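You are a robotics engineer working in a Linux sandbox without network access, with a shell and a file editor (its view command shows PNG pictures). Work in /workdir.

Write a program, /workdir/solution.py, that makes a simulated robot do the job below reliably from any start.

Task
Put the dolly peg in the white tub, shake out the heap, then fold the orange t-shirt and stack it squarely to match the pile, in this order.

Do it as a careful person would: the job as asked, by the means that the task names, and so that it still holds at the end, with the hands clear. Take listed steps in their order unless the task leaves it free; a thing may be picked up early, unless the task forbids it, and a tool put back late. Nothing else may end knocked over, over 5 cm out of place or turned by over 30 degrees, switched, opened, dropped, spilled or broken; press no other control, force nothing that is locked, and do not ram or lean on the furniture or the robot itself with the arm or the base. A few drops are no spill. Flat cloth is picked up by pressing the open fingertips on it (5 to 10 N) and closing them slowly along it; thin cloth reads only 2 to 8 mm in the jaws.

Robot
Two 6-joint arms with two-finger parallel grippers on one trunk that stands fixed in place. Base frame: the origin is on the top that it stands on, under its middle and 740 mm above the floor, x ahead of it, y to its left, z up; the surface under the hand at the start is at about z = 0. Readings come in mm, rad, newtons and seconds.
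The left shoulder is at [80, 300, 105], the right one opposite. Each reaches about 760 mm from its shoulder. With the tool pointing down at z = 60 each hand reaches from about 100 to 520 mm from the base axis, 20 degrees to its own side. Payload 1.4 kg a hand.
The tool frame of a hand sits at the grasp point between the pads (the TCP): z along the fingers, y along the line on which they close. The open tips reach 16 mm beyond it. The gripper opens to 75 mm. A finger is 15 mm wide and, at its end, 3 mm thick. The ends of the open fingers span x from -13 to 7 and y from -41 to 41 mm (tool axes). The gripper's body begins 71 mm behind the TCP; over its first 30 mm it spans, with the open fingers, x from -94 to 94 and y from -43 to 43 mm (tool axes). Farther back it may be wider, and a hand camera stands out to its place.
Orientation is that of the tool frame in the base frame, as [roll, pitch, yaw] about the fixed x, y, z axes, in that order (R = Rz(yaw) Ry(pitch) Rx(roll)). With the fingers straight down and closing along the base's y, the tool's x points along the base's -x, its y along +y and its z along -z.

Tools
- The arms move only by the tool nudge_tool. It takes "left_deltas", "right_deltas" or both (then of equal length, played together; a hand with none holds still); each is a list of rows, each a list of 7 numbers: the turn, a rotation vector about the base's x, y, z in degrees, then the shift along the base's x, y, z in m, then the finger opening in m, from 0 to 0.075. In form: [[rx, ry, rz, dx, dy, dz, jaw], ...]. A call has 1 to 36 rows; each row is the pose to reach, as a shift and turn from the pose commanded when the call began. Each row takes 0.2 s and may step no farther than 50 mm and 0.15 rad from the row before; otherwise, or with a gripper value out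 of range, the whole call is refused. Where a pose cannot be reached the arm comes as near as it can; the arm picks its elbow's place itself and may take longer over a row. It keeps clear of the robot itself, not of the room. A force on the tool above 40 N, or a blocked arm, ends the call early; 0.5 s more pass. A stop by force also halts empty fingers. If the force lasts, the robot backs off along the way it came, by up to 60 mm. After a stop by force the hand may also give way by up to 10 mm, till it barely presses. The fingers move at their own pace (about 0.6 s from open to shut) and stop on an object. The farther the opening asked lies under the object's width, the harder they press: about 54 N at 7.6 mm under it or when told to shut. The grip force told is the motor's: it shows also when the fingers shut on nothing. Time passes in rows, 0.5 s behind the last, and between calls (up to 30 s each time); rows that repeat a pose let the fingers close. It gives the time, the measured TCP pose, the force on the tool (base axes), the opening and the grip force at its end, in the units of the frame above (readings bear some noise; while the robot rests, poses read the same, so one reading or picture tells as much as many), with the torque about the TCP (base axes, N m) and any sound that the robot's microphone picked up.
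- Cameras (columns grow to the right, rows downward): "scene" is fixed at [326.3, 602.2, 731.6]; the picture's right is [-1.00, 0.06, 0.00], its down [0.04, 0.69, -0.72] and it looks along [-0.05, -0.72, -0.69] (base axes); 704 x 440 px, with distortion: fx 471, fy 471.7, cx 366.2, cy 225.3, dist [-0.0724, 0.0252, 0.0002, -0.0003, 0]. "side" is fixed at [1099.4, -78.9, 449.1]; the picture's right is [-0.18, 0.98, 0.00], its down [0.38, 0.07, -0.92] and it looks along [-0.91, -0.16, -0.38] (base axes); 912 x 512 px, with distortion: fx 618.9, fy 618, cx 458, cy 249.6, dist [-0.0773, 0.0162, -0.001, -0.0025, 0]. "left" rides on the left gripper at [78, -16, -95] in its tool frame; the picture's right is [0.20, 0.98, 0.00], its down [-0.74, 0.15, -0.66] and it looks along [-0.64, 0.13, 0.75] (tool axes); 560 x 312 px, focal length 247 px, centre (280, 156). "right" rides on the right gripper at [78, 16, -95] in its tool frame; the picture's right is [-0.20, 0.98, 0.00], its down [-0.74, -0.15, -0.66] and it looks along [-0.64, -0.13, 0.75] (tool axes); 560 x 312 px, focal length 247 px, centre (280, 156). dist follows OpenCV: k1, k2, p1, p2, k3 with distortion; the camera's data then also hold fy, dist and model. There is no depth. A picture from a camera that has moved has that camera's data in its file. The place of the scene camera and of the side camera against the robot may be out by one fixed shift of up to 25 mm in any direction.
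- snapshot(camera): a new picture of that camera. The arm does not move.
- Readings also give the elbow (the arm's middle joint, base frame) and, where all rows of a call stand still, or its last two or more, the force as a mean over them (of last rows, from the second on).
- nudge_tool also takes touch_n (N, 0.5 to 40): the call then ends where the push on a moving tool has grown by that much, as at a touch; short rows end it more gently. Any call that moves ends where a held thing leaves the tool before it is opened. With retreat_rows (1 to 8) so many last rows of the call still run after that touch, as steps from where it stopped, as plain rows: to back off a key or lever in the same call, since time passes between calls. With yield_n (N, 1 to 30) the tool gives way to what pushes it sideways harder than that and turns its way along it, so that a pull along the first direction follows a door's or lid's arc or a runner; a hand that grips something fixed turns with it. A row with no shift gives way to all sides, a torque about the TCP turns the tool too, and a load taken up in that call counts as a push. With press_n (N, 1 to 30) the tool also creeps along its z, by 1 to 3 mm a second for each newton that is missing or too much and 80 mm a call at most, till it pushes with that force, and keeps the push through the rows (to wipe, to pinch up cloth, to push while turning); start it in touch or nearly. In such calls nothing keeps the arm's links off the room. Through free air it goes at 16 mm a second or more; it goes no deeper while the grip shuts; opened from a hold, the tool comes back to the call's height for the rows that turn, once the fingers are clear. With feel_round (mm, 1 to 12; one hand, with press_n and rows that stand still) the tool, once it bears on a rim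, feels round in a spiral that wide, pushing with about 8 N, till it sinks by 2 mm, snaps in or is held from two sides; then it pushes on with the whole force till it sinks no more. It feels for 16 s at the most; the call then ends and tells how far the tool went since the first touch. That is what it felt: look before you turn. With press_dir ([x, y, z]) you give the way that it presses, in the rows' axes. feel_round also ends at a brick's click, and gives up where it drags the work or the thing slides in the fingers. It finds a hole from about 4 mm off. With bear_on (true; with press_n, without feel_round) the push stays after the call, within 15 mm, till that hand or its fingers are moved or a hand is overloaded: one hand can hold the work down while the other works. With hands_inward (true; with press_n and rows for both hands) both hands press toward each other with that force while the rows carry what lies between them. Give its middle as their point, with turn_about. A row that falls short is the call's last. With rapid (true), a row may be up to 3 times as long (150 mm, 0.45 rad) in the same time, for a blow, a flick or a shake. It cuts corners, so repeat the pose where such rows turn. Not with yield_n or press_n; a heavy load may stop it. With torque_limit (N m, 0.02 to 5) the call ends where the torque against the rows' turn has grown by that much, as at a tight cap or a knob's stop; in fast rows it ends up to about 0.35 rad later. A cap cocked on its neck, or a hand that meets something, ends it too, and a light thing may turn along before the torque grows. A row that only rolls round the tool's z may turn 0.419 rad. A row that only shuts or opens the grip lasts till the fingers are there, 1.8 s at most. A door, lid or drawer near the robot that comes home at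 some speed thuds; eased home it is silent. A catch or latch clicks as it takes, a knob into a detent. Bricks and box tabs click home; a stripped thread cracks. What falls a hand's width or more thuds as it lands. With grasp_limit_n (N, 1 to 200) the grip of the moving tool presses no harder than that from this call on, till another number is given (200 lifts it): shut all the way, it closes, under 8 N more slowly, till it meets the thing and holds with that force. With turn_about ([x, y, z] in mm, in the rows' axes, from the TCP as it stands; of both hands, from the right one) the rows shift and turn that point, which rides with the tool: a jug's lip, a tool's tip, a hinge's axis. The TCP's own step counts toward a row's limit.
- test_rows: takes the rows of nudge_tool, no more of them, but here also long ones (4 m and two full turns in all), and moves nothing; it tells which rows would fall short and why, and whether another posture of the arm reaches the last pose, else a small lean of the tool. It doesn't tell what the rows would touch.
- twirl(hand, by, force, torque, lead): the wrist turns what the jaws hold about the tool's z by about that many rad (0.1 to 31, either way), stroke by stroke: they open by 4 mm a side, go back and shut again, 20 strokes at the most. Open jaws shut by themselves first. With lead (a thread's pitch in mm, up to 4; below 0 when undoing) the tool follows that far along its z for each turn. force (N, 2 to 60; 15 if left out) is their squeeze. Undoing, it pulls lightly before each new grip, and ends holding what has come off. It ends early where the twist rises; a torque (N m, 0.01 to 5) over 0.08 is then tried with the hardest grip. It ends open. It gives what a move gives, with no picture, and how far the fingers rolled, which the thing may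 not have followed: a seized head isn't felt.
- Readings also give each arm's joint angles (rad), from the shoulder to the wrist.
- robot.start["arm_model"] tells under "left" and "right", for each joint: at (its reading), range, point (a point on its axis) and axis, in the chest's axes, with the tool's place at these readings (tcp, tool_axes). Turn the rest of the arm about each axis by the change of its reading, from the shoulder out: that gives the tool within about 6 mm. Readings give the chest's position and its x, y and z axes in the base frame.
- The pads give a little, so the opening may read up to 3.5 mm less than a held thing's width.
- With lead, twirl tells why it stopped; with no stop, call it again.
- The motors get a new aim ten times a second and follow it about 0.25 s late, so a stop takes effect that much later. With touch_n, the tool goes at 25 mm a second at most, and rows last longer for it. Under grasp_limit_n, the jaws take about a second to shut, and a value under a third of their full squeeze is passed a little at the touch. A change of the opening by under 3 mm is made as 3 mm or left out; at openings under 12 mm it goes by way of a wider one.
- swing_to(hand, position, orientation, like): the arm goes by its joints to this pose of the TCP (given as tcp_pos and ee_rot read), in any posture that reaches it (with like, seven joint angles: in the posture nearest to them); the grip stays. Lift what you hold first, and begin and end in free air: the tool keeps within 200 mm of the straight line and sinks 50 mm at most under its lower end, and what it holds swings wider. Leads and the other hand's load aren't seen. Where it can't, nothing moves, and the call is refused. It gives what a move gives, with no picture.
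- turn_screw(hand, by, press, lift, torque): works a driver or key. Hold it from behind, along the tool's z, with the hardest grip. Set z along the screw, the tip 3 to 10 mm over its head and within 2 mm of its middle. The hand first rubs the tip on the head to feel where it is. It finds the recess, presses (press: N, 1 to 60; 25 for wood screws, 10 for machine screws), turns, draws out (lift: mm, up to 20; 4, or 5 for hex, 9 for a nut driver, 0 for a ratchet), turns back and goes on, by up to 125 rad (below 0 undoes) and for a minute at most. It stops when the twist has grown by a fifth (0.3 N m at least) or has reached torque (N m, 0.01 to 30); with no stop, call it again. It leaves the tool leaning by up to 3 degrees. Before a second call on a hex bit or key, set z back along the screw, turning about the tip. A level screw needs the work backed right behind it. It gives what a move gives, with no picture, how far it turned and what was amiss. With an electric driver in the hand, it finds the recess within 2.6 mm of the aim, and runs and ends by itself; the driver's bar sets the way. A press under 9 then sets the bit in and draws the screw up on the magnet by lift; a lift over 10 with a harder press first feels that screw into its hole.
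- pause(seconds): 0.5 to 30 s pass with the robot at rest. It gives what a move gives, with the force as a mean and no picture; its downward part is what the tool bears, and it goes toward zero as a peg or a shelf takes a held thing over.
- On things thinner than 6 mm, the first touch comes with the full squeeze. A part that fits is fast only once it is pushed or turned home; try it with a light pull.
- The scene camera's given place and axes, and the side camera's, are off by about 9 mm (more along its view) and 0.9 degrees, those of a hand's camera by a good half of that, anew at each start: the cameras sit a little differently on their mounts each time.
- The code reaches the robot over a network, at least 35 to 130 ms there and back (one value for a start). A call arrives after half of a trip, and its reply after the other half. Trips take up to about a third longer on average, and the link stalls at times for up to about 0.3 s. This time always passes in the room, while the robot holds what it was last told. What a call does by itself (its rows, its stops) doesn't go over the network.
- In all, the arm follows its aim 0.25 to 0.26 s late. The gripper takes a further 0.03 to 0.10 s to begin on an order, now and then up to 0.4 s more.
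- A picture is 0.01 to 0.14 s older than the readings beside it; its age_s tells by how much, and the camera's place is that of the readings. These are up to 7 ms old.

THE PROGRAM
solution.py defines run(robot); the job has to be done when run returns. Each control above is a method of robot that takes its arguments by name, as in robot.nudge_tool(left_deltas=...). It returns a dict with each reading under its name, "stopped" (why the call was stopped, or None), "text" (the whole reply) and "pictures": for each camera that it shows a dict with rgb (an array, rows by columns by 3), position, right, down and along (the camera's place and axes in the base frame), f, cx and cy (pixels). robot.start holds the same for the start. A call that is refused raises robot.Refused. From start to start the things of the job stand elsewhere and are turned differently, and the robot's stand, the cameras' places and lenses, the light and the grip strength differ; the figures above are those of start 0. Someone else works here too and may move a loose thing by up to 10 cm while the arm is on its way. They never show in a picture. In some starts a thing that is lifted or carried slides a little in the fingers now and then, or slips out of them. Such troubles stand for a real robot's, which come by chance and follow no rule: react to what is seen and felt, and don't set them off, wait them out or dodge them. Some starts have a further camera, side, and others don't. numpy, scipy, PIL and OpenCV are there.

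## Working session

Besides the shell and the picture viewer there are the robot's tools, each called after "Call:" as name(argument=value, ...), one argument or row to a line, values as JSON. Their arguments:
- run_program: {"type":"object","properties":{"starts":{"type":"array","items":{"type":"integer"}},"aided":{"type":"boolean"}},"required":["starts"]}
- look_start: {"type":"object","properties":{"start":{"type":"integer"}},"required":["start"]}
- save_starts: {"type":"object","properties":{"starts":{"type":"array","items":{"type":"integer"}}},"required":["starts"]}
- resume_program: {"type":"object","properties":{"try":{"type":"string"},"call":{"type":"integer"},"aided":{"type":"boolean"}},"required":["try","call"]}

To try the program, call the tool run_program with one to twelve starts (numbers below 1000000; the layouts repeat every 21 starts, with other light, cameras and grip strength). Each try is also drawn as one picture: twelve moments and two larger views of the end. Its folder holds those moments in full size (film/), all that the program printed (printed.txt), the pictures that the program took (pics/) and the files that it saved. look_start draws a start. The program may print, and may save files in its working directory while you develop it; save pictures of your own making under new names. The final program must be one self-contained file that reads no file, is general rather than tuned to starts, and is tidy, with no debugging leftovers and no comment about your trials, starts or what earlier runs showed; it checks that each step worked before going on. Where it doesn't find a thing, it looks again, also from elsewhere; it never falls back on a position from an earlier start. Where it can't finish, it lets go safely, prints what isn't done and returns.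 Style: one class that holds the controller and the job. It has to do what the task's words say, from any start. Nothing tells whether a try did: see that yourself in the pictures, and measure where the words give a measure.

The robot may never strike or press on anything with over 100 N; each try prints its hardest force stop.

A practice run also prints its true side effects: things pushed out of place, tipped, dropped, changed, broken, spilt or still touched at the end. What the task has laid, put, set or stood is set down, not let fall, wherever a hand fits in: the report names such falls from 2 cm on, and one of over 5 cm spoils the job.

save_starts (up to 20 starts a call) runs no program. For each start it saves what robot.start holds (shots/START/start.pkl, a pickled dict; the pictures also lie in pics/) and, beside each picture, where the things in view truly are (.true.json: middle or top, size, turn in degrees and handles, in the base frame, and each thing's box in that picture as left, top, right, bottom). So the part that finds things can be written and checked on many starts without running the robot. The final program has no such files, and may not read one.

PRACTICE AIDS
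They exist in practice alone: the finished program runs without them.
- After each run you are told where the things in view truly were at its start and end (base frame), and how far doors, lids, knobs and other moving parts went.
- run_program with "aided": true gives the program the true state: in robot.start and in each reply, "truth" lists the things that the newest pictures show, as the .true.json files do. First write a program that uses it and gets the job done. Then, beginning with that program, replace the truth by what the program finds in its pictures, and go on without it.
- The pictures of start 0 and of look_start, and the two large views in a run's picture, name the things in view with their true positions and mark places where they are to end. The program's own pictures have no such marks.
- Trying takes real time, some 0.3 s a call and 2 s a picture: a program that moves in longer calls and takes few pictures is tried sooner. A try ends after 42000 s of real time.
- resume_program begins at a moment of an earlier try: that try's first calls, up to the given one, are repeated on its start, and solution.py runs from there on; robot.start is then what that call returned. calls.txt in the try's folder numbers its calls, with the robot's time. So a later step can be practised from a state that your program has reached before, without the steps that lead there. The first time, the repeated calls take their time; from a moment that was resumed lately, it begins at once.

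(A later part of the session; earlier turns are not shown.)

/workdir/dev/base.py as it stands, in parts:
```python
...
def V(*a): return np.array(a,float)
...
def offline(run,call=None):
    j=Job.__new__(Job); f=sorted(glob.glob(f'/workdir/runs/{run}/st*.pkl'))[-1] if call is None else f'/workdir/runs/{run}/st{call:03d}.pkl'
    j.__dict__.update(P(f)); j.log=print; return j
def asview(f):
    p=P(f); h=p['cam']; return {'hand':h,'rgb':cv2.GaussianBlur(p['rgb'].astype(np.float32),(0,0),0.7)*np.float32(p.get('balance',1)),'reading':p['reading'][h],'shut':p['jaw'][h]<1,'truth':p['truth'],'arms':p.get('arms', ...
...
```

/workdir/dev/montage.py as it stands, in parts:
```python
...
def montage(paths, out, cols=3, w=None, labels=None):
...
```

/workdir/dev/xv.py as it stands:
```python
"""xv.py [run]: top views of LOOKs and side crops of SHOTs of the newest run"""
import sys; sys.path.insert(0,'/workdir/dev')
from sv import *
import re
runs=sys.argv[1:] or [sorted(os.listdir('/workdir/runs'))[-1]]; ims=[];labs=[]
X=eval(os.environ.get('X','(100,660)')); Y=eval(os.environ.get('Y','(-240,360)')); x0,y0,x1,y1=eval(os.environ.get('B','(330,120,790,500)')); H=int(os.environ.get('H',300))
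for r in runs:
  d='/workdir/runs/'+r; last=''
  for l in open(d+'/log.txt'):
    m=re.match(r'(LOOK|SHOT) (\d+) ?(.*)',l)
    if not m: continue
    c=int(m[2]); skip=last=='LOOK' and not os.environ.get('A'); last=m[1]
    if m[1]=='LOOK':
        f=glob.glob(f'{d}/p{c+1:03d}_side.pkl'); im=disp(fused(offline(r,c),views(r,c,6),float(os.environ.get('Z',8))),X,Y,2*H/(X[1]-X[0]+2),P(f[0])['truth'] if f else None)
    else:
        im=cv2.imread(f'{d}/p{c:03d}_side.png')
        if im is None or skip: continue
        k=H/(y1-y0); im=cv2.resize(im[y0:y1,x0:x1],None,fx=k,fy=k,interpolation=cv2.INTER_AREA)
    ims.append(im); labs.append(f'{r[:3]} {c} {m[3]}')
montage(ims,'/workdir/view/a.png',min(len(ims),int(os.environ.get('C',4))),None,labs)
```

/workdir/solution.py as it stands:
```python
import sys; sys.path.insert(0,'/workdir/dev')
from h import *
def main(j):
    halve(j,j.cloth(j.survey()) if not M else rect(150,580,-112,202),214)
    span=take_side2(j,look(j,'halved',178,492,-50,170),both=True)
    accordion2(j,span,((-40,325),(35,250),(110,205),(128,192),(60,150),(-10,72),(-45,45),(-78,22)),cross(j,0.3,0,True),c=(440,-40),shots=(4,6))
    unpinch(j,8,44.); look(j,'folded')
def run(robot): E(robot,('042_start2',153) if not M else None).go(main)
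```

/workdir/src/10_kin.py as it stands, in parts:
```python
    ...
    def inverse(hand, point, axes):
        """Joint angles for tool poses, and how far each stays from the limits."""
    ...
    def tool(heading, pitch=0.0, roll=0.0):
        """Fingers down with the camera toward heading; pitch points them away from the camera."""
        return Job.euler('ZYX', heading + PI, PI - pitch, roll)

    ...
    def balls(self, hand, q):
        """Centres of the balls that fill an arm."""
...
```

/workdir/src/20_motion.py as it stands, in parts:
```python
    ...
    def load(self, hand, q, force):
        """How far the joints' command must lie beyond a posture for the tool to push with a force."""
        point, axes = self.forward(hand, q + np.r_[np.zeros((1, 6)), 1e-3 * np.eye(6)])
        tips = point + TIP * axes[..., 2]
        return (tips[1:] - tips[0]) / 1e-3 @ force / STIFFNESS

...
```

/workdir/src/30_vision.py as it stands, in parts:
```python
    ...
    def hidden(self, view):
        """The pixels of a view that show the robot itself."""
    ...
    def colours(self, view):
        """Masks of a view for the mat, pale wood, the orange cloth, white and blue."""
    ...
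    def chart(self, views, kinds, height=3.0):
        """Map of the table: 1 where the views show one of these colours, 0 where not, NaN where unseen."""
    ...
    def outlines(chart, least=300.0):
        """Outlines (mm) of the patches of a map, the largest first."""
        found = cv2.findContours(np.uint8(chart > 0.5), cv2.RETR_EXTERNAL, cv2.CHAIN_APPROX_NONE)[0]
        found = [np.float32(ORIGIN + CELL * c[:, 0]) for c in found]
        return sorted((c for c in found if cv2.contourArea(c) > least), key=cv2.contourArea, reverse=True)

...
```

```bash
cd /workdir && cat runs/032*/solution.py | head -60; cat dev/sv.py dev/montage.py
```

```text
import sys,traceback; sys.path.insert(0,'/workdir/dev')
from base import *
class D(Dev):
    def check_fold(s,shirt,far):
        s.log('FRAME',far,I(shirt['origin']),shirt['axes'][1])
        for h in HANDS: s.view(h)
        s.snap('side')
    def lay_on(s,p,span):
        s.log('LAY',p,span); s.snap('side'); Job.lay_on(s,p,span); s.tell('laid')
def run(robot):
    j=D(robot,('015_start1',150))
    try:
        j.survey(); j.move({'left':PARK},step=90); j.search('tub',j.find_tub); home=j.look_at_pile(j.search('pile',j.find_pile)); j.blocks['pile']=home; j.log('HOME',home)
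        o=j.fold(j.cloth(j.survey()),home)
        j.stack(o,home); j.tell('end')
    except Exception as e: print(j.n,repr(e)); j.log(traceback.format_exc()); j.snap('scene','side')
    j.store()
"""sv.py run:call ... : fused survey (4 views ending at or before call) with outline"""
import sys; sys.path.insert(0,'/workdir/dev')
from show import *
def views(run,call=999,n=6):
    fs=[f for f in sorted(glob.glob(f'/workdir/runs/{run}/p*.pkl')) if int(f.split('/')[-1][1:4])<=call and f.endswith(('left.pkl','right.pkl'))]
    return [asview(f) for f in fs[-n:]]
def fused(j,vs,z=5):
    r,c=np.indices(GRID); x,y=ORIGIN[0]+CELL*c,ORIGIN[1]+CELL*r; tot=np.zeros(GRID+(3,)); W=np.zeros(GRID)
    for v in vs:
        e=j.eye(v)[0]; im=j.from_above(v,np.where(j.hidden(v)[...,None],np.nan,v['rgb']),z); w=np.isfinite(im[...,0])/((x-e[0])**2+(y-e[1])**2+e[2]**2)**6*1e30
        tot+=np.nan_to_num(im)*w[...,None]; W+=w
    return tot/np.maximum(W,1e-30)[...,None]
if __name__=='__main__':
    ims=[]; k=float(os.environ.get('S',1)); X=eval(os.environ.get('X','(60,720)')); Y=eval(os.environ.get('Y','(-340,400)'))
    for a in sys.argv[1:]:
        run,call,n=(a.split(':')+['',''])[:3]; j=offline(run); vs=views(run,int(call or 999),int(n or 6))
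        try: o=j.cloth(vs); hem=j.find_hem(o) or []
        except RuntimeError: o=np.zeros((1,2)); hem=[]
        ims.append(disp(fused(j,vs),X,Y,k,vs[-1]['truth'],hem,[o] if os.environ.get('O') else []))
    montage(ims,'/workdir/view/a.png',min(len(ims),max(1,1650//ims[0].shape[1])),None,sys.argv[1:])
import sys, cv2, numpy as np
def montage(paths, out, cols=3, w=None, labels=None):
    ims=[]
    for i,p in enumerate(paths):
        im=cv2.imread(p) if isinstance(p,str) else p.copy()
        if im is None: im=np.zeros((100,160,3),np.uint8)
        if w: im=cv2.resize(im,(w,int(im.shape[0]*w/im.shape[1])),interpolation=cv2.INTER_AREA if w<im.shape[1] else cv2.INTER_CUBIC)
        lab=labels[i] if labels else (p[-40:] if isinstance(p,str) else str(i))
        cv2.putText(im,lab,(4,14),0,0.45,(0,0,0),3); cv2.putText(im,lab,(4,14),0,0.45,(255,255,0),1)
        ims.append(im)
    H=max(i.shape[0] for i in ims); W=max(i.shape[1] for i in ims)
    rows=(len(ims)+cols-1)//cols
    M=np.zeros((rows*H,cols*W,3),np.uint8)
    for i,im in enumerate(ims):
        r,c=divmod(i,cols); M[r*H:r*H+im.shape[0],c*W:c*W+im.shape[1]]=im
    cv2.imwrite(out,M)
if __name__=='__main__':
    montage(sys.argv[4:],sys.argv[1],int(sys.argv[2]),int(sys.argv[3]) or None)
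```

```bash
cd /workdir && python3 dev/sv.py 016_start1 017_start1 019_start1 020_start1 021_start1 022_start1 032_start1 2>&1 | tail -3; X='(100,680)' Y='(-240,340)' S=0.7 python3 dev/sv.py 016_start1 017_start1 019_start1 020_start1 021_start1 022_start1 032_start1 048_start2 2>&1 | tail -3; ls -d runs/048*
```

```text
runs/048_start2
```

View /workdir/view/a.png

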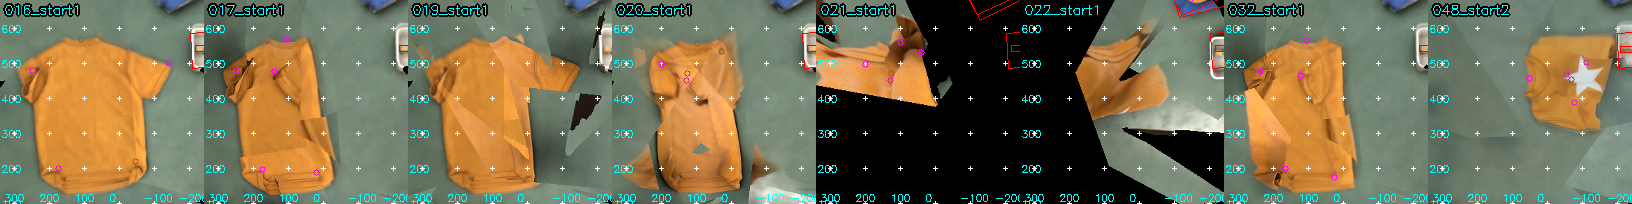

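```bash
cd /workdir && B='(230,60,730,512)' H=330 C=5 python3 dev/xv.py 043_start2 045_start2 048_start2 2>&1 | tail -3; python3 -c "
import cv2; print(cv2.imread('/workdir/view/a.png').shape)"
```

```text
(1320, 1825, 3)
```

View /workdir/view/a.png

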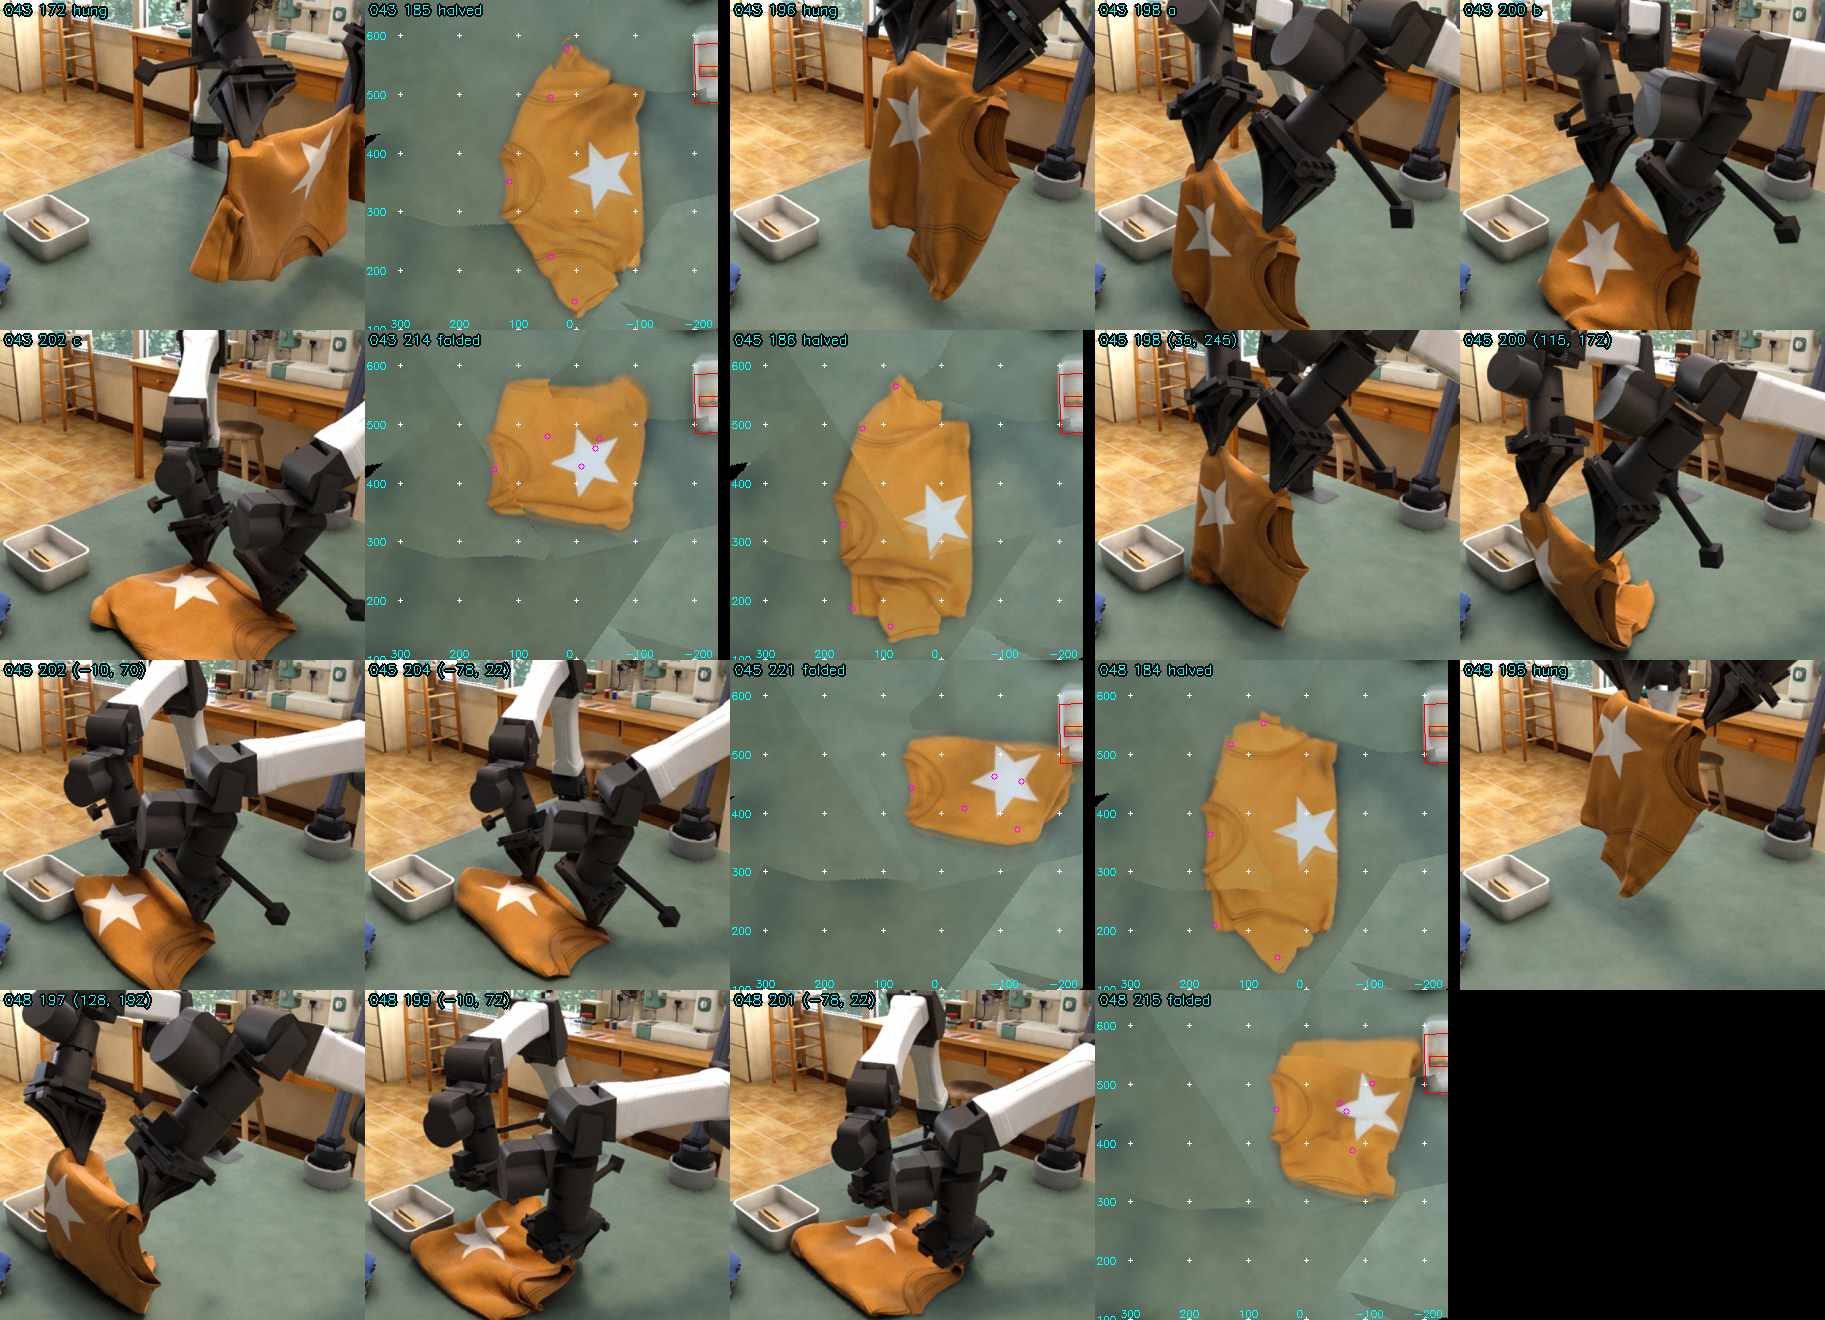

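```bash
cd /workdir && python3 - <<'E'
import re,glob,json,collections
for s in (2,3,8):
    L=open(f'runs/042_start{s}/log.txt').read().split('\n'); last=(0,0); T=collections.OrderedDict()
    for l in L:
        m=re.match(r'\[(\d+)\] (\S+) t=(\d+)/(\d+)',l)
        if m:
            t=(int(m[3]),int(m[4])); k=m[2]; a=T.setdefault(k,[0,0,0]); a[0]+=1; a[1]+=t[0]-last[0]; a[2]+=t[1]-last[1]; last=t
    print(s,last,' '.join(f'{k}:{v}' for k,v in sorted(T.items(),key=lambda kv:-kv[1][2])[:14]))
for s in range(21):
    T={t['name']:t for f in glob.glob(f'shots/{s}/**/*scene*.true.json',recursive=True) for t in (lambda d:d if isinstance(d,list) else d.get('things',d))(json.load(open(f)))}
    if s==0: print({k:list(v) for k,v in T.items()})
    print(s,*[f"{k.split()[-1] if 'folded' not in k else k.split()[1]} {[round(a) for a in v.get('centre',v.get('top',[0,0]))[:2]]} {round(v.get('yaw',0))}" for k,v in T.items() if 'tub' in k or 'peg' in k or 'blue' in k])
E
grep -v '^ ' runs/042_start7/log.txt | sed -n '10,45p' | cut -c1-150
```

```text
2 (984, 3067) pinch<take_heap:[12, 29, 322] shove<stroke:[100, 93, 320] pinch<take_line:[18, 40, 247] travel<search:[128, 245, 210] pinch<take_hem:[6, 25, 196] release<release:[12, 16, 153] stretch<hang:[15, 13, 151] pinch<lay_on:[6, 18, 140] unwind<shake_out:[4, 11, 123] set_down<set_down:[57, 113, 116] travel<set_down:[29, 73, 110] hang<hang:[3, 9, 108] rise<withdraw:[36, 41, 106] drag<stroke:[26, 62, 85]
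3 (437, 1969) pinch<take_line:[18, 51, 351] pinch<take_heap:[12, 28, 290] stretch<hang:[16, 15, 148] unwind<shake_out:[4, 10, 123] release<release:[10, 11, 119] hang<hang:[3, 10, 104] pinch<take_hem:[6, 21, 104] shake_out<flatten:[2, 8, 87] spread<flatten:[1, 7, 72] shake<hang:[3, 6, 67] take_heap<flatten:[3, 7, 66] travel<search:[36, 71, 62] pleat<attempt:[1, 5, 59] tuck_left<attempt:[1, 6, 52]
8 (741, 2366) pinch<take_line:[18, 53, 350] pinch<take_heap:[12, 28, 285] pinch<lay_on:[6, 20, 144] stretch<hang:[18, 17, 138] release<release:[12, 17, 137] pinch<take_hem:[6, 21, 129] travel<search:[64, 141, 106] hang<hang:[3, 10, 105] unwind<shake_out:[4, 11, 87] travel<set_down:[24, 62, 86] tuck_left<attempt:[1, 6, 77] travel<survey:[27, 62, 63] pleat<attempt:[1, 6, 61] set_down<set_down:[33, 80, 60]
{'dolly peg': ['name', 'centre', 'size', 'yaw', 'tilt', 'foot_top_z', 'box'], 'dolly tub': ['name', 'top', 'size', 'yaw'], 'orange t-shirt': ['name', 'centre', 'corners', 'top_z', 'own_corners', 'lies_open', 'neck', 'box'], 'white tub': ['name', 'centre', 'size', 'yaw', 'tilt', 'foot_top_z', 'box'], 'folded blue t-shirt': ['name', 'centre', 'size', 'yaw', 'tilt', 'foot_top_z', 'box'], 'folded white t-shirt': ['name', 'centre', 'size', 'yaw', 'tilt', 'foot_top_z', 'box']}
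0 peg [442, -236] -20 tub [552, -265] -1 tub [552, -265] -1 blue [807, -180] -5
1 peg [451, -272] 3 tub [538, -276] 2 tub [538, -276] 2 blue [761, -186] 28
2 peg [447, -257] -1 tub [536, -271] 1 tub [536, -271] 1 blue [763, -242] 20
3 peg [444, -224] 10 tub [545, -240] -1 tub [545, -240] -1 blue [812, -163] 30
4 peg [447, -279] 13 tub [542, -308] 4 tub [542, -308] 4 blue [777, -206] 20
5 peg [454, -317] 17 tub [552, -258] -1 tub [552, -258] -1 blue [797, -202] -3
6 peg [446, -257] 2 tub [544, -294] 2 tub [544, -294] 2 blue [763, -157] 5
7 peg [435, -298] -18 tub [536, -287] 0 tub [536, -287] 0 blue [745, -189] 17
8 peg [446, -225] 15 tub [552, -299] -3 tub [552, -299] -3 blue [770, -216] 27
9 peg [439, -282] 26 tub [551, -314] -8 tub [551, -314] -8 blue [774, -156] -19
10 peg [438, -308] 5 tub [544, -263] 9 tub [544, -263] 9 blue [730, -194] 8
11 peg [450, -237] 7 tub [557, -298] 8 tub [557, -298] 8 blue [777, -220] 28
12 peg [434, -232] -15 tub [554, -295] -9 tub [554, -295] -9 blue [762, -174] 11
13 peg [452, -244] 11 tub [550, -255] 4 tub [550, -255] 4 blue [734, -267] 7
14 peg [434, -286] -8 tub [550, -284] -8 tub [550, -284] -8 blue [776, -214] 8
15 peg [436, -306] -25 tub [548, -285] 10 tub [548, -285] 10 blue [770, -155] -17
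16 peg [444, -259] -5 tub [554, -298] 15 tub [554, -298] 15 blue [765, -226] -3
17 peg [458, -271] 7 tub [545, -275] 1 tub [545, -275] 1 blue [748, -221] 20
18 peg [450, -252] 2 tub [542, -285] -6 tub [542, -285] -6 blue [770, -180] 14
19 peg [450, -277] 3 tub [542, -281] -7 tub [542, -281] -7 blue [756, -229] -7
20 peg [435, -228] -7 tub [549, -244] 3 tub [549, -244] 3 blue [800, -194] 35
[23] travel<search t=23/23  |r (541,-297,224) e(0,-2,0) F(-4,2,-2) w=0.0
[25] travel<search t=25/25  |r (420,-242,204) e(-4,1,-4) F(5,-1,2) w=0.0
[27] travel<search t=27/27  |r (541,-295,227) e(0,0,3) F(-6,1,-4) w=0.0
[29] travel<search t=29/28  |r (421,-243,203) e(-3,0,-5) F(3,0,1) w=0.0
[31] take_peg<put_peg_in_tub t=32/31  |r (420,-292,152) e(-7,2,2) F(-5,-1,-3) w=75.0
[32] take_peg<put_peg_in_tub t=34/32  |r (429,-294,98) e(2,-1,-2) F(2,1,2) w=75.0
[34] rise<put_peg_in_tub t=35/34  |r (430,-294,175) e(3,0,5) F(-1,-1,0) w=75.0
[35] put_peg_in_tub t=36/35  |r (426,-295,174) e(-1,-1,4) F(-1,-1,-1) w=0.0
[36] travel<search t=40/37  |r (568,-326,228) e(0,-1,4) F(-7,2,-3) w=0.0
[38] travel<search t=42/39  |r (450,-263,203) e(-3,2,-4) F(4,-2,2) w=0.0
[40] travel<search t=44/40  |r (472,-325,221) e(1,0,-3) F(0,0,-2) w=0.0
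[42] travel<search t=46/42  |r (354,-267,206) e(-4,0,-1) F(3,-1,2) w=0.0
[44] take_peg<put_peg_in_tub t=50/45  |r (420,-292,148) e(-7,3,-2) F(-5,-2,-2) w=75.0
[45] take_peg<put_peg_in_tub t=51/46  |r (430,-294,96) e(3,1,-4) F(0,1,1) w=75.0
[47] rise<put_peg_in_tub t=52/48  |r (428,-295,175) e(1,-1,5) F(-2,0,0) w=75.0
[48] put_peg_in_tub t=54/49  |r (425,-296,176) e(-2,-2,6) F(-1,-1,-1) w=0.0
[49] travel<search t=57/51  |r (568,-323,225) e(0,1,1) F(-5,2,-3) w=0.0
[51] travel<search t=60/53  |r (452,-263,200) e(-1,1,-7) F(5,-1,1) w=0.0
[53] travel<search t=62/54  |r (474,-325,221) e(2,0,-3) F(0,1,-1) w=0.0
[55] travel<search t=64/56  |r (355,-268,204) e(-4,0,-3) F(3,-1,1) w=0.0
[57] take_peg<put_peg_in_tub t=67/59  |r (422,-292,150) e(-5,3,0) F(-4,-1,-3) w=74.8
[58] take_peg<put_peg_in_tub t=69/60  |r (430,-293,97) e(3,2,-3) F(0,1,2) w=74.8
[60] rise<put_peg_in_tub t=70/62  |r (427,-297,175) e(0,-2,5) F(-2,-1,-2) w=74.8
[61] put_peg_in_tub t=72/63  |r (425,-297,175) e(-2,-2,5) F(-2,-1,-1) w=0.0
[62] travel<search t=75/65  |r (569,-324,230) e(2,-1,6) F(-4,3,-2) w=0.0
[64] travel<search t=77/67  |r (454,-264,204) e(1,-1,-4) F(5,-2,1) w=0.0
[66] travel<search t=79/68  |r (475,-328,224) e(4,-2,0) F(2,0,0) w=0.0
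[68] travel<search t=82/70  |r (355,-268,205) e(-3,0,-2) F(2,-2,1) w=0.0
[70] take_peg<put_peg_in_tub t=85/73  |r (420,-291,150) e(-7,4,0) F(-5,-2,-3) w=75.0
[71] take_peg<put_peg_in_tub t=86/74  |r (426,-294,97) e(0,1,-3) F(0,1,2) w=75.0
[73] rise<put_peg_in_tub t=88/76  |r (427,-294,173) e(1,0,3) F(-1,0,0) w=75.0
[74] put_peg_in_tub t=89/77  |r (422,-296,174) e(-5,-1,4) F(-3,-1,-2) w=0.0
[75] travel<search t=92/79  |r (568,-324,228) e(1,-1,4) F(-4,1,-2) w=0.0
[77] travel<search t=94/81  |r (450,-263,204) e(-3,1,-4) F(3,-1,1) w=0.0
[79] travel<search t=97/82  |r (475,-326,220) e(4,-1,-4) F(1,-1,-1) w=0.0
[81] travel<search t=99/84  |r (355,-267,208) e(-3,0,0) F(2,0,2) w=0.0
```

```bash
cd /workdir && python3 - <<'E'
import sys; sys.path.insert(0,'dev')
from sv import *
import json
d=json.load(open(glob.glob('shots/0/**/*scene*.true.json',recursive=True)[0])); d=d if isinstance(d,list) else d.get('things',d)
for t in d:
    if 'tub' in t['name'] or 'peg' in t['name']: print(t)
j=offline('042_start7',33); v=asview('runs/042_start7/p033_right.pkl')
print([ (j.box(o)) for o in j.outlines(j.chart([v],['wood'],9.0))])
c=j.colours(v); im=np.uint8(np.clip(v['rgb'][...,::-1],0,255)); m=im.copy(); m[c['wood']]=(255,0,255); m[j.hidden(v)]=(255,255,0)
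montage([im,m,cv2.imread('runs/042_start7/p026_right.png')],'view/a.png',3)
E
```

```text
{'name': 'dolly peg', 'centre': [442.0, -236.0, 9.0], 'size': [17.0, 110.0, 17.0], 'yaw': -20.0, 'tilt': 0, 'foot_top_z': [0.0, 17.0], 'box': [265, 190, 290, 226]}
{'name': 'dolly tub', 'top': [552.0, -265.0, 4.0], 'size': [94.0, 134.0], 'yaw': -1.0}
{'name': 'white tub', 'centre': [552.0, -265.0, 23.0], 'size': [100.0, 140.0, 45.0], 'yaw': -1.0, 'tilt': 0, 'foot_top_z': [0.0, 45.0], 'box': [201, 170, 256, 224]}
[{'centre': array([237., 370.]), 'length': 72.0, 'width': 26.0, 'along': np.float64(0.0)}, {'centre': array([ 429.8, -289.6]), 'length': 105.09024810791016, 'width': 19.0762996673584, 'along': np.float64(1.2490457207486465)}, {'centre': array([ 307., -127.]), 'length': 67.05384063720703, 'width': 38.769554138183594, 'along': np.float64(2.356194490192345)}]
```

View /workdir/view/a.png

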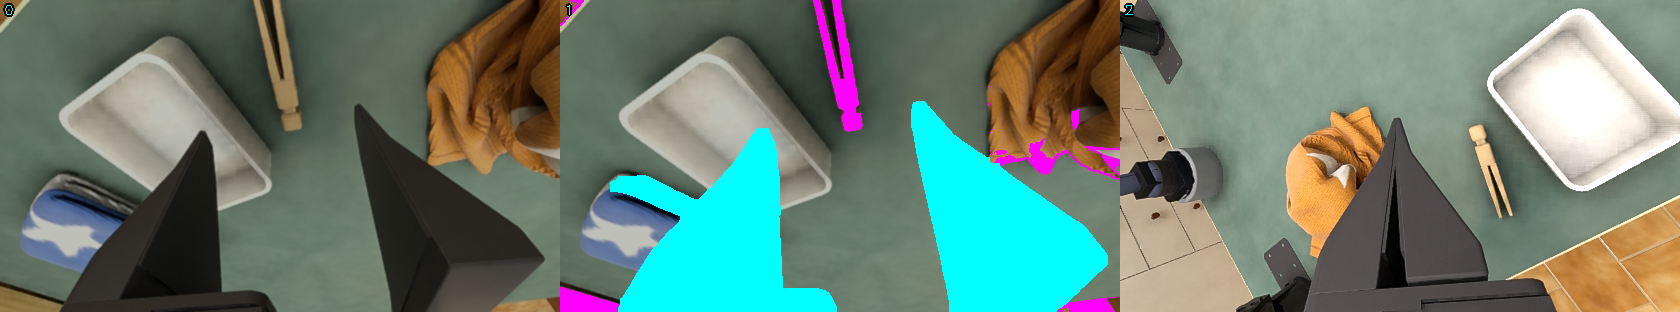

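```bash
cd /workdir && for s in 0 2 3 5 8 9 10 13; do f=runs/042_start$s/log.txt; [ -f $f ] && grep -B3 -m1 MEASURE $f | grep -E 'own|MEAS' | tr '\n' ' ' | sed 's/open.*box/box/' && echo; done; grep -h 'own' runs/04[58]_start2/log.txt | cut -c1-170; grep -hE 'pinch<take_line' runs/04[358]_start2/log.txt | grep -v 'w=75\|w=4[0-9]\|w=5[0-9]' | cut -c1-170
python3 - <<'E'
import sys; sys.path.insert(0,'dev')
from base import *
for e in (48,52,55,60,63,70):
    A=Job.tool(PI,np.radians(90-e)); best=0
    for r in range(500,760,2):
        p=V(60+r,-300,12)-TIP*A[:,2]; q,m=Job.inverse('right',p,A)
        if m>0.1: best=r
    j=offline('042_start2',153); p=V(600,-300,12)-TIP*A[:,2]; q,m=Job.inverse('right',p,A); b=j.balls('right',q)
    print(e,best,A[:,2],(b[1:13,2]-RADII[1:13]).min().round(),(p[2]+A[2]@BODY.T).min().round())
E
```

```text
    own (224,196,11) (208,-128,12) (501,-95,22) (480,200,22) neck (574,17,2) box (511,-157,5) (526,205,11) (209,194,22) (187,-126,5) MEASURE (176,38) [ 1.   -0.05] (312,402,125538) 
    own (185,214,12) (164,-92,22) (506,-147,22) (486,254,16) neck (564,26,5) box (497,-173,9) (493,264,20) (185,214,12) (157,-100,10) MEASURE (149,48) [ 1.   -0.07] (315,429,140020) 
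    own (161,154,24) (179,-129,17) (498,-155,14) (468,179,9) neck (569,43,2) box (170,-130,12) (501,-168,5) (517,213,3) (147,154,8) MEASURE (152,22) [1.   0.07] (305,430,133794) 
    own (219,222,9) (214,-66,14) (458,-193,3) (500,268,7) neck (568,36,2) box (194,-84,3) (500,-153,4) (494,274,2) (198,226,11) MEASURE (169,61) [ 1.   -0.06] (307,408,134088) 
    own (143,169,16) (157,-127,16) (485,-182,10) (463,279,11) neck (559,51,2) box (153,-125,7) (487,-184,2) (456,287,8) (139,165,7) MEASURE (145,22) [1.   0.09] (302,430,138198) 
    own (178,221,17) (206,-64,18) (491,-70,15) (455,283,11) neck (550,77,2) box (179,-77,14) (502,-116,7) (475,281,13) (160,225,7) MEASURE (174,65) [1.   0.01] (315,396,126114) 
    own (278,136,6) (331,95,2) (170,-162,18) (342,273,4) neck (335,20,2) box (167,-168,14) (330,-36,3) (339,282,3) (128,192,32) MEASURE (173,-135) [0.57 0.82] (118,436,71634) 
    own (176,228,19) (219,-47,29) (476,-159,13) (451,279,7) neck (556,74,5) box (202,-72,19) (477,-162,5) (452,292,18) (167,228,14) MEASURE (171,62) [1.   0.02] (308,402,127724) 
    own (187,152,2) (493,135,1) (565,79,10) (156,88,11) neck (330,168,2) open 0.51 top 32.0 box (184,-33,8) (497,-42,9) (569,82,4) (187,152,2)
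    own (454,-135,17) (373,-128,1) (408,-39,1) (463,-89,17) neck (442,52,2) open 0.28 top 61.0 box (496,-193,14) (519,53,8) (398,65,4) (356,-159,2)
    own (208,158,2) (517,130,6) (553,74,2) (154,50,12) neck (363,164,5) open 0.5 top 40.0 box (208,-29,11) (514,-48,7) (522,135,13) (208,158,2)
    own (501,-111,13) (454,-68,8) (468,-56,1) (387,-77,11) neck (457,52,2) open 0.36 top 48.0 box (555,-199,1) (571,23,13) (347,35,13) (311,-136,28)
[169] pinch<take_line t=221/66  |l (350,167,26) e(4,-2,11) F(-2,0,0) w=3.4 |r (337,-104,22) e(5,1,11) F(0,0,5) w=3.9
[170] pinch<take_line t=221/70  |l (349,167,37) e(-4,1,-3) F(1,0,-2) w=3.4 |r (340,-102,34) e(1,-2,-6) F(-1,-1,-2) w=3.9
[193] pinch<take_line t=258/245  |l (268,77,28) e(11,-8,14) F(0,-1,0) w=3.9 |r (262,-93,25) e(8,7,12) F(-1,1,2) w=3.9
[194] pinch<take_line t=259/253  |l (267,76,36) e(1,2,-3) F(0,-1,-2) w=3.9 |r (264,-90,37) e(3,-1,-2) F(-1,1,-2) w=3.9
[169] pinch<take_line t=220/93  |l (362,169,26) e(5,-2,12) F(0,0,3) w=3.6 |r (346,-106,21) e(5,1,11) F(-1,0,5) w=3.9
[170] pinch<take_line t=221/102  |l (362,170,37) e(-3,2,-4) F(0,0,-2) w=3.6 |r (348,-104,34) e(0,-2,-6) F(0,0,-3) w=3.9
[194] pinch<take_line t=259/497  |l (243,138,29) e(14,-8,13) F(0,-1,3) w=3.9 |r (244,-32,26) e(7,11,14) F(-1,-1,2) w=5.3
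[195] pinch<take_line t=260/506  |l (238,139,37) e(-1,3,-2) F(-1,0,-3) w=3.6 |r (241,-32,36) e(-2,-1,-4) F(0,-1,-2) w=5.0
[169] pinch<take_line t=220/95  |l (366,169,26) e(5,-2,11) F(0,0,2) w=2.8 |r (351,-106,22) e(5,1,11) F(-2,-1,4) w=3.6
[170] pinch<take_line t=221/104  |l (364,170,38) e(-4,2,-2) F(0,0,-3) w=2.8 |r (352,-105,36) e(-1,-3,-5) F(0,-1,-3) w=3.6
[192] pinch<take_line t=256/306  |l (271,141,27) e(-3,-3,12) F(-1,-3,3) w=2.5 |r (267,-19,25) e(4,11,11) F(-3,-1,1) w=8.4
[193] pinch<take_line t=257/323  |l (268,139,40) e(-1,-4,-1) F(1,-2,-3) w=2.5 |r (265,-17,38) e(1,8,-3) F(-1,2,-2) w=5.3
48 652 [ 0.67 -0.   -0.74] 8.0 23.0
52 634 [ 0.62 -0.   -0.79] 20.0 32.0
55 620 [ 0.57 -0.   -0.82] 29.0 39.0
60 596 [ 0.5  -0.   -0.87] 44.0 51.0
63 582 [ 0.45 -0.   -0.89] 52.0 58.0
70 550 [ 0.34 -0.   -0.94] 58.0 73.0
```

```bash
cd /workdir && cp -r src backup/src_ctx11b && cat dev/mock.py dev/dry.py dev/ed.py; grep -h FELT runs/042*/log.txt | awk -F'[(,)]' '{print $4}' | sort -n | uniq -c | tr '\n' ' '
```

```text
"""kinematic stand-in for the robot: checks row limits and reach"""
import sys,os,pickle,runpy,json,glob
sys.path.insert(0,'/workdir/dev')
from base import *
class Refused(Exception): pass
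class Mock:
    Refused=Refused
    def __init__(s,k,state=None):
        s.start=P(f'/workdir/shots/{k}/start.pkl'); s.t=0; s.state=state
        s.truth=json.load(open(f'/workdir/shots/{k}/pics/000_scene.true.json'))['things']; s.start['truth']=s.truth
        s.q={h:np.delete(np.array(s.start[h+'_joint angles']),2) for h in HANDS}; s.jaw={h:75. for h in HANDS}
        if state:
            d=P(f'/workdir/runs/{state[0]}/st{state[1]:03d}.pkl'); s.q,s.jaw=dict(d['command']),dict(d['jaw']); s.start.update(s.reply())
    def reply(s):
        r={'stopped':None,'text':'left_','time_s':round(s.t,1),'truth':s.truth}
        for h in HANDS: r.update({h+'_contact_force':[0,0,0],h+'_wrist_torque':[0,0,0],h+'_grip_width':max(s.jaw[h],4),h+'_joint angles':list(np.insert(s.q[h],2,0))})
        return r
    def nudge_tool(s,left_deltas=None,right_deltas=None,rapid=False,**kw):
        k=3 if rapid else 1
        for h,rows in (('left',left_deltas),('right',right_deltas)):
            if rows is None: continue
            assert 1<=len(rows)<=36; a=p0,R0=Job.forward(h,s.q[h])
            for i,w in enumerate(rows):
                b=(p0+1000*np.array(w[3:6]),Rotation.from_rotvec(w[:3],degrees=True).as_matrix()@R0)
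                assert np.linalg.norm(a[0]-b[0])<=50*k and Rotation.from_matrix(a[1]@b[1].T).magnitude()<=0.15*k and 0<=w[6]<=0.075,(h,i,w)
                q,m=Job.inverse(h,*b); assert m>-0.16,(h,i,b[0],q); a=b; assert 'rapid' not in kw
                low=min((b[0][2]+b[1][2]@BODY.T).min(),b[0][2]+20)
                if low<3: print('low',h,I(b[0]),round(low),file=sys.stderr)
            s.q[h]=q; s.jaw[h]=1000*rows[-1][6]; n=len(rows)
        s.t+=0.2*n+0.5
        return s.reply()
    def pause(s,seconds): s.t+=seconds; return s.reply()
    def snapshot(s,camera):
        pic=s.start['pictures'].get(camera,s.start['pictures']['left'])
        if s.state and camera in HANDS:
            f=[f for f in sorted(glob.glob(f'/workdir/runs/{s.state[0]}/p*_{camera}.pkl')) if abs(P(f)['reading'][camera]-s.q[camera]).max()<0.08 and int(f.split('/')[-1][1:4])<=s.state[1]]
            if f: pic=P(f[-1])
        return {'pictures':{camera:pic},'truth':s.truth,'stopped':None,'text':''}
if __name__=='__main__':
    state=(sys.argv[2],int(sys.argv[3])) if len(sys.argv)>3 else None
    for k in sys.argv[1].split(','):
        d=f'/tmp/mock_start{k}'; os.makedirs(d,exist_ok=True); os.chdir(d)
        m=Mock(int(k)%21,state); runpy.run_path('/workdir/solution.py')['run'](m); print('mock ok',k,round(m.t),'s',file=sys.stderr)
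"""dry.py start run call: mock with refind switched off; reports arm gaps"""
import sys; sys.path.insert(0,'/workdir/dev')
from mock import *
import base
base.Dev.refind=lambda s,h,p,z:None
base.Dev.stretch=lambda s:(lambda d:290 if d<300 else 490)(s.place('left')[1]-s.place('right')[1])
note=base.Dev.note
import numpy as np
def pathgap(s,c):
    n=len(next(iter(c.values()))); return min(s.gap(*[s.balls(h,np.array(c[h][i])+s.error[h][:6] if h in c else s.goal[h]) for h in HANDS]) for i in range(n)), min(s.headroom(s.balls(h,np.array(c[h])+s.error[h][:6])[:,1:13],RADII[1:13]).min() for h in c), min((lambda b:s.gap(b[:,:13],b[:,-3:],PADDED,RADII[-3:]).min())(s.balls(h,np.array(c[h])+s.error[h][:6])) for h in c)
def n2(s,c):
    note(s,c); s.log('      gap',I(pathgap(s,c)),*[I(100*s.aim(h)[1][:,2])+I(100*s.aim(h)[1][:,0]) for h in c])
base.Dev.note=n2
k=sys.argv[1]; d=f'/tmp/mock_start{k}'; os.makedirs(d,exist_ok=True); os.chdir(d)
m=Mock(int(k)%21,(sys.argv[2],int(sys.argv[3])) if len(sys.argv)>3 else None); runpy.run_path(os.environ.get('SOL','/workdir/solution.py'))['run'](m)
import re; print(re.sub(r' e\([^)]*\) F\([^)]*\)| w=[\d.]+| t=\S+','',open('log.txt').read().replace('\n      gap',' gap')))
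def sub(f,a,b):
    f=f if f.startswith(('/','dev','sol')) else '/workdir/src/'+[g for g in sorted(__import__('os').listdir('/workdir/src')) if g.startswith(f)][0]
    s=open(f).read(); assert s.count(a)==1,(f,s.count(a),a); open(f,'w').write(s.replace(a,b))
def method(f,name,text):
    """replaces (or appends) a method"""
    import re,os
    f='/workdir/src/'+[g for g in sorted(os.listdir('/workdir/src')) if g.startswith(f)][0]
    s=open(f).read(); m=re.search(r'(    @staticmethod\n)?    def '+name+r'\(.*?(?=\n    (def |@|# -)|\Z)',s,re.S)
    text=text.strip('\n')+'\n' if text else ''
    s=s[:m.start()]+text+s[m.end()+(0 if text else 1):] if m else s+'\n'+text
    open(f,'w').write(s)
      7 -2       1 -1       6 0      16 1       7 2       6 3       3 4       3 5       1 8       1 14       3 30       8 31       7 32      10 33      24 34      17 35       6 36 
```

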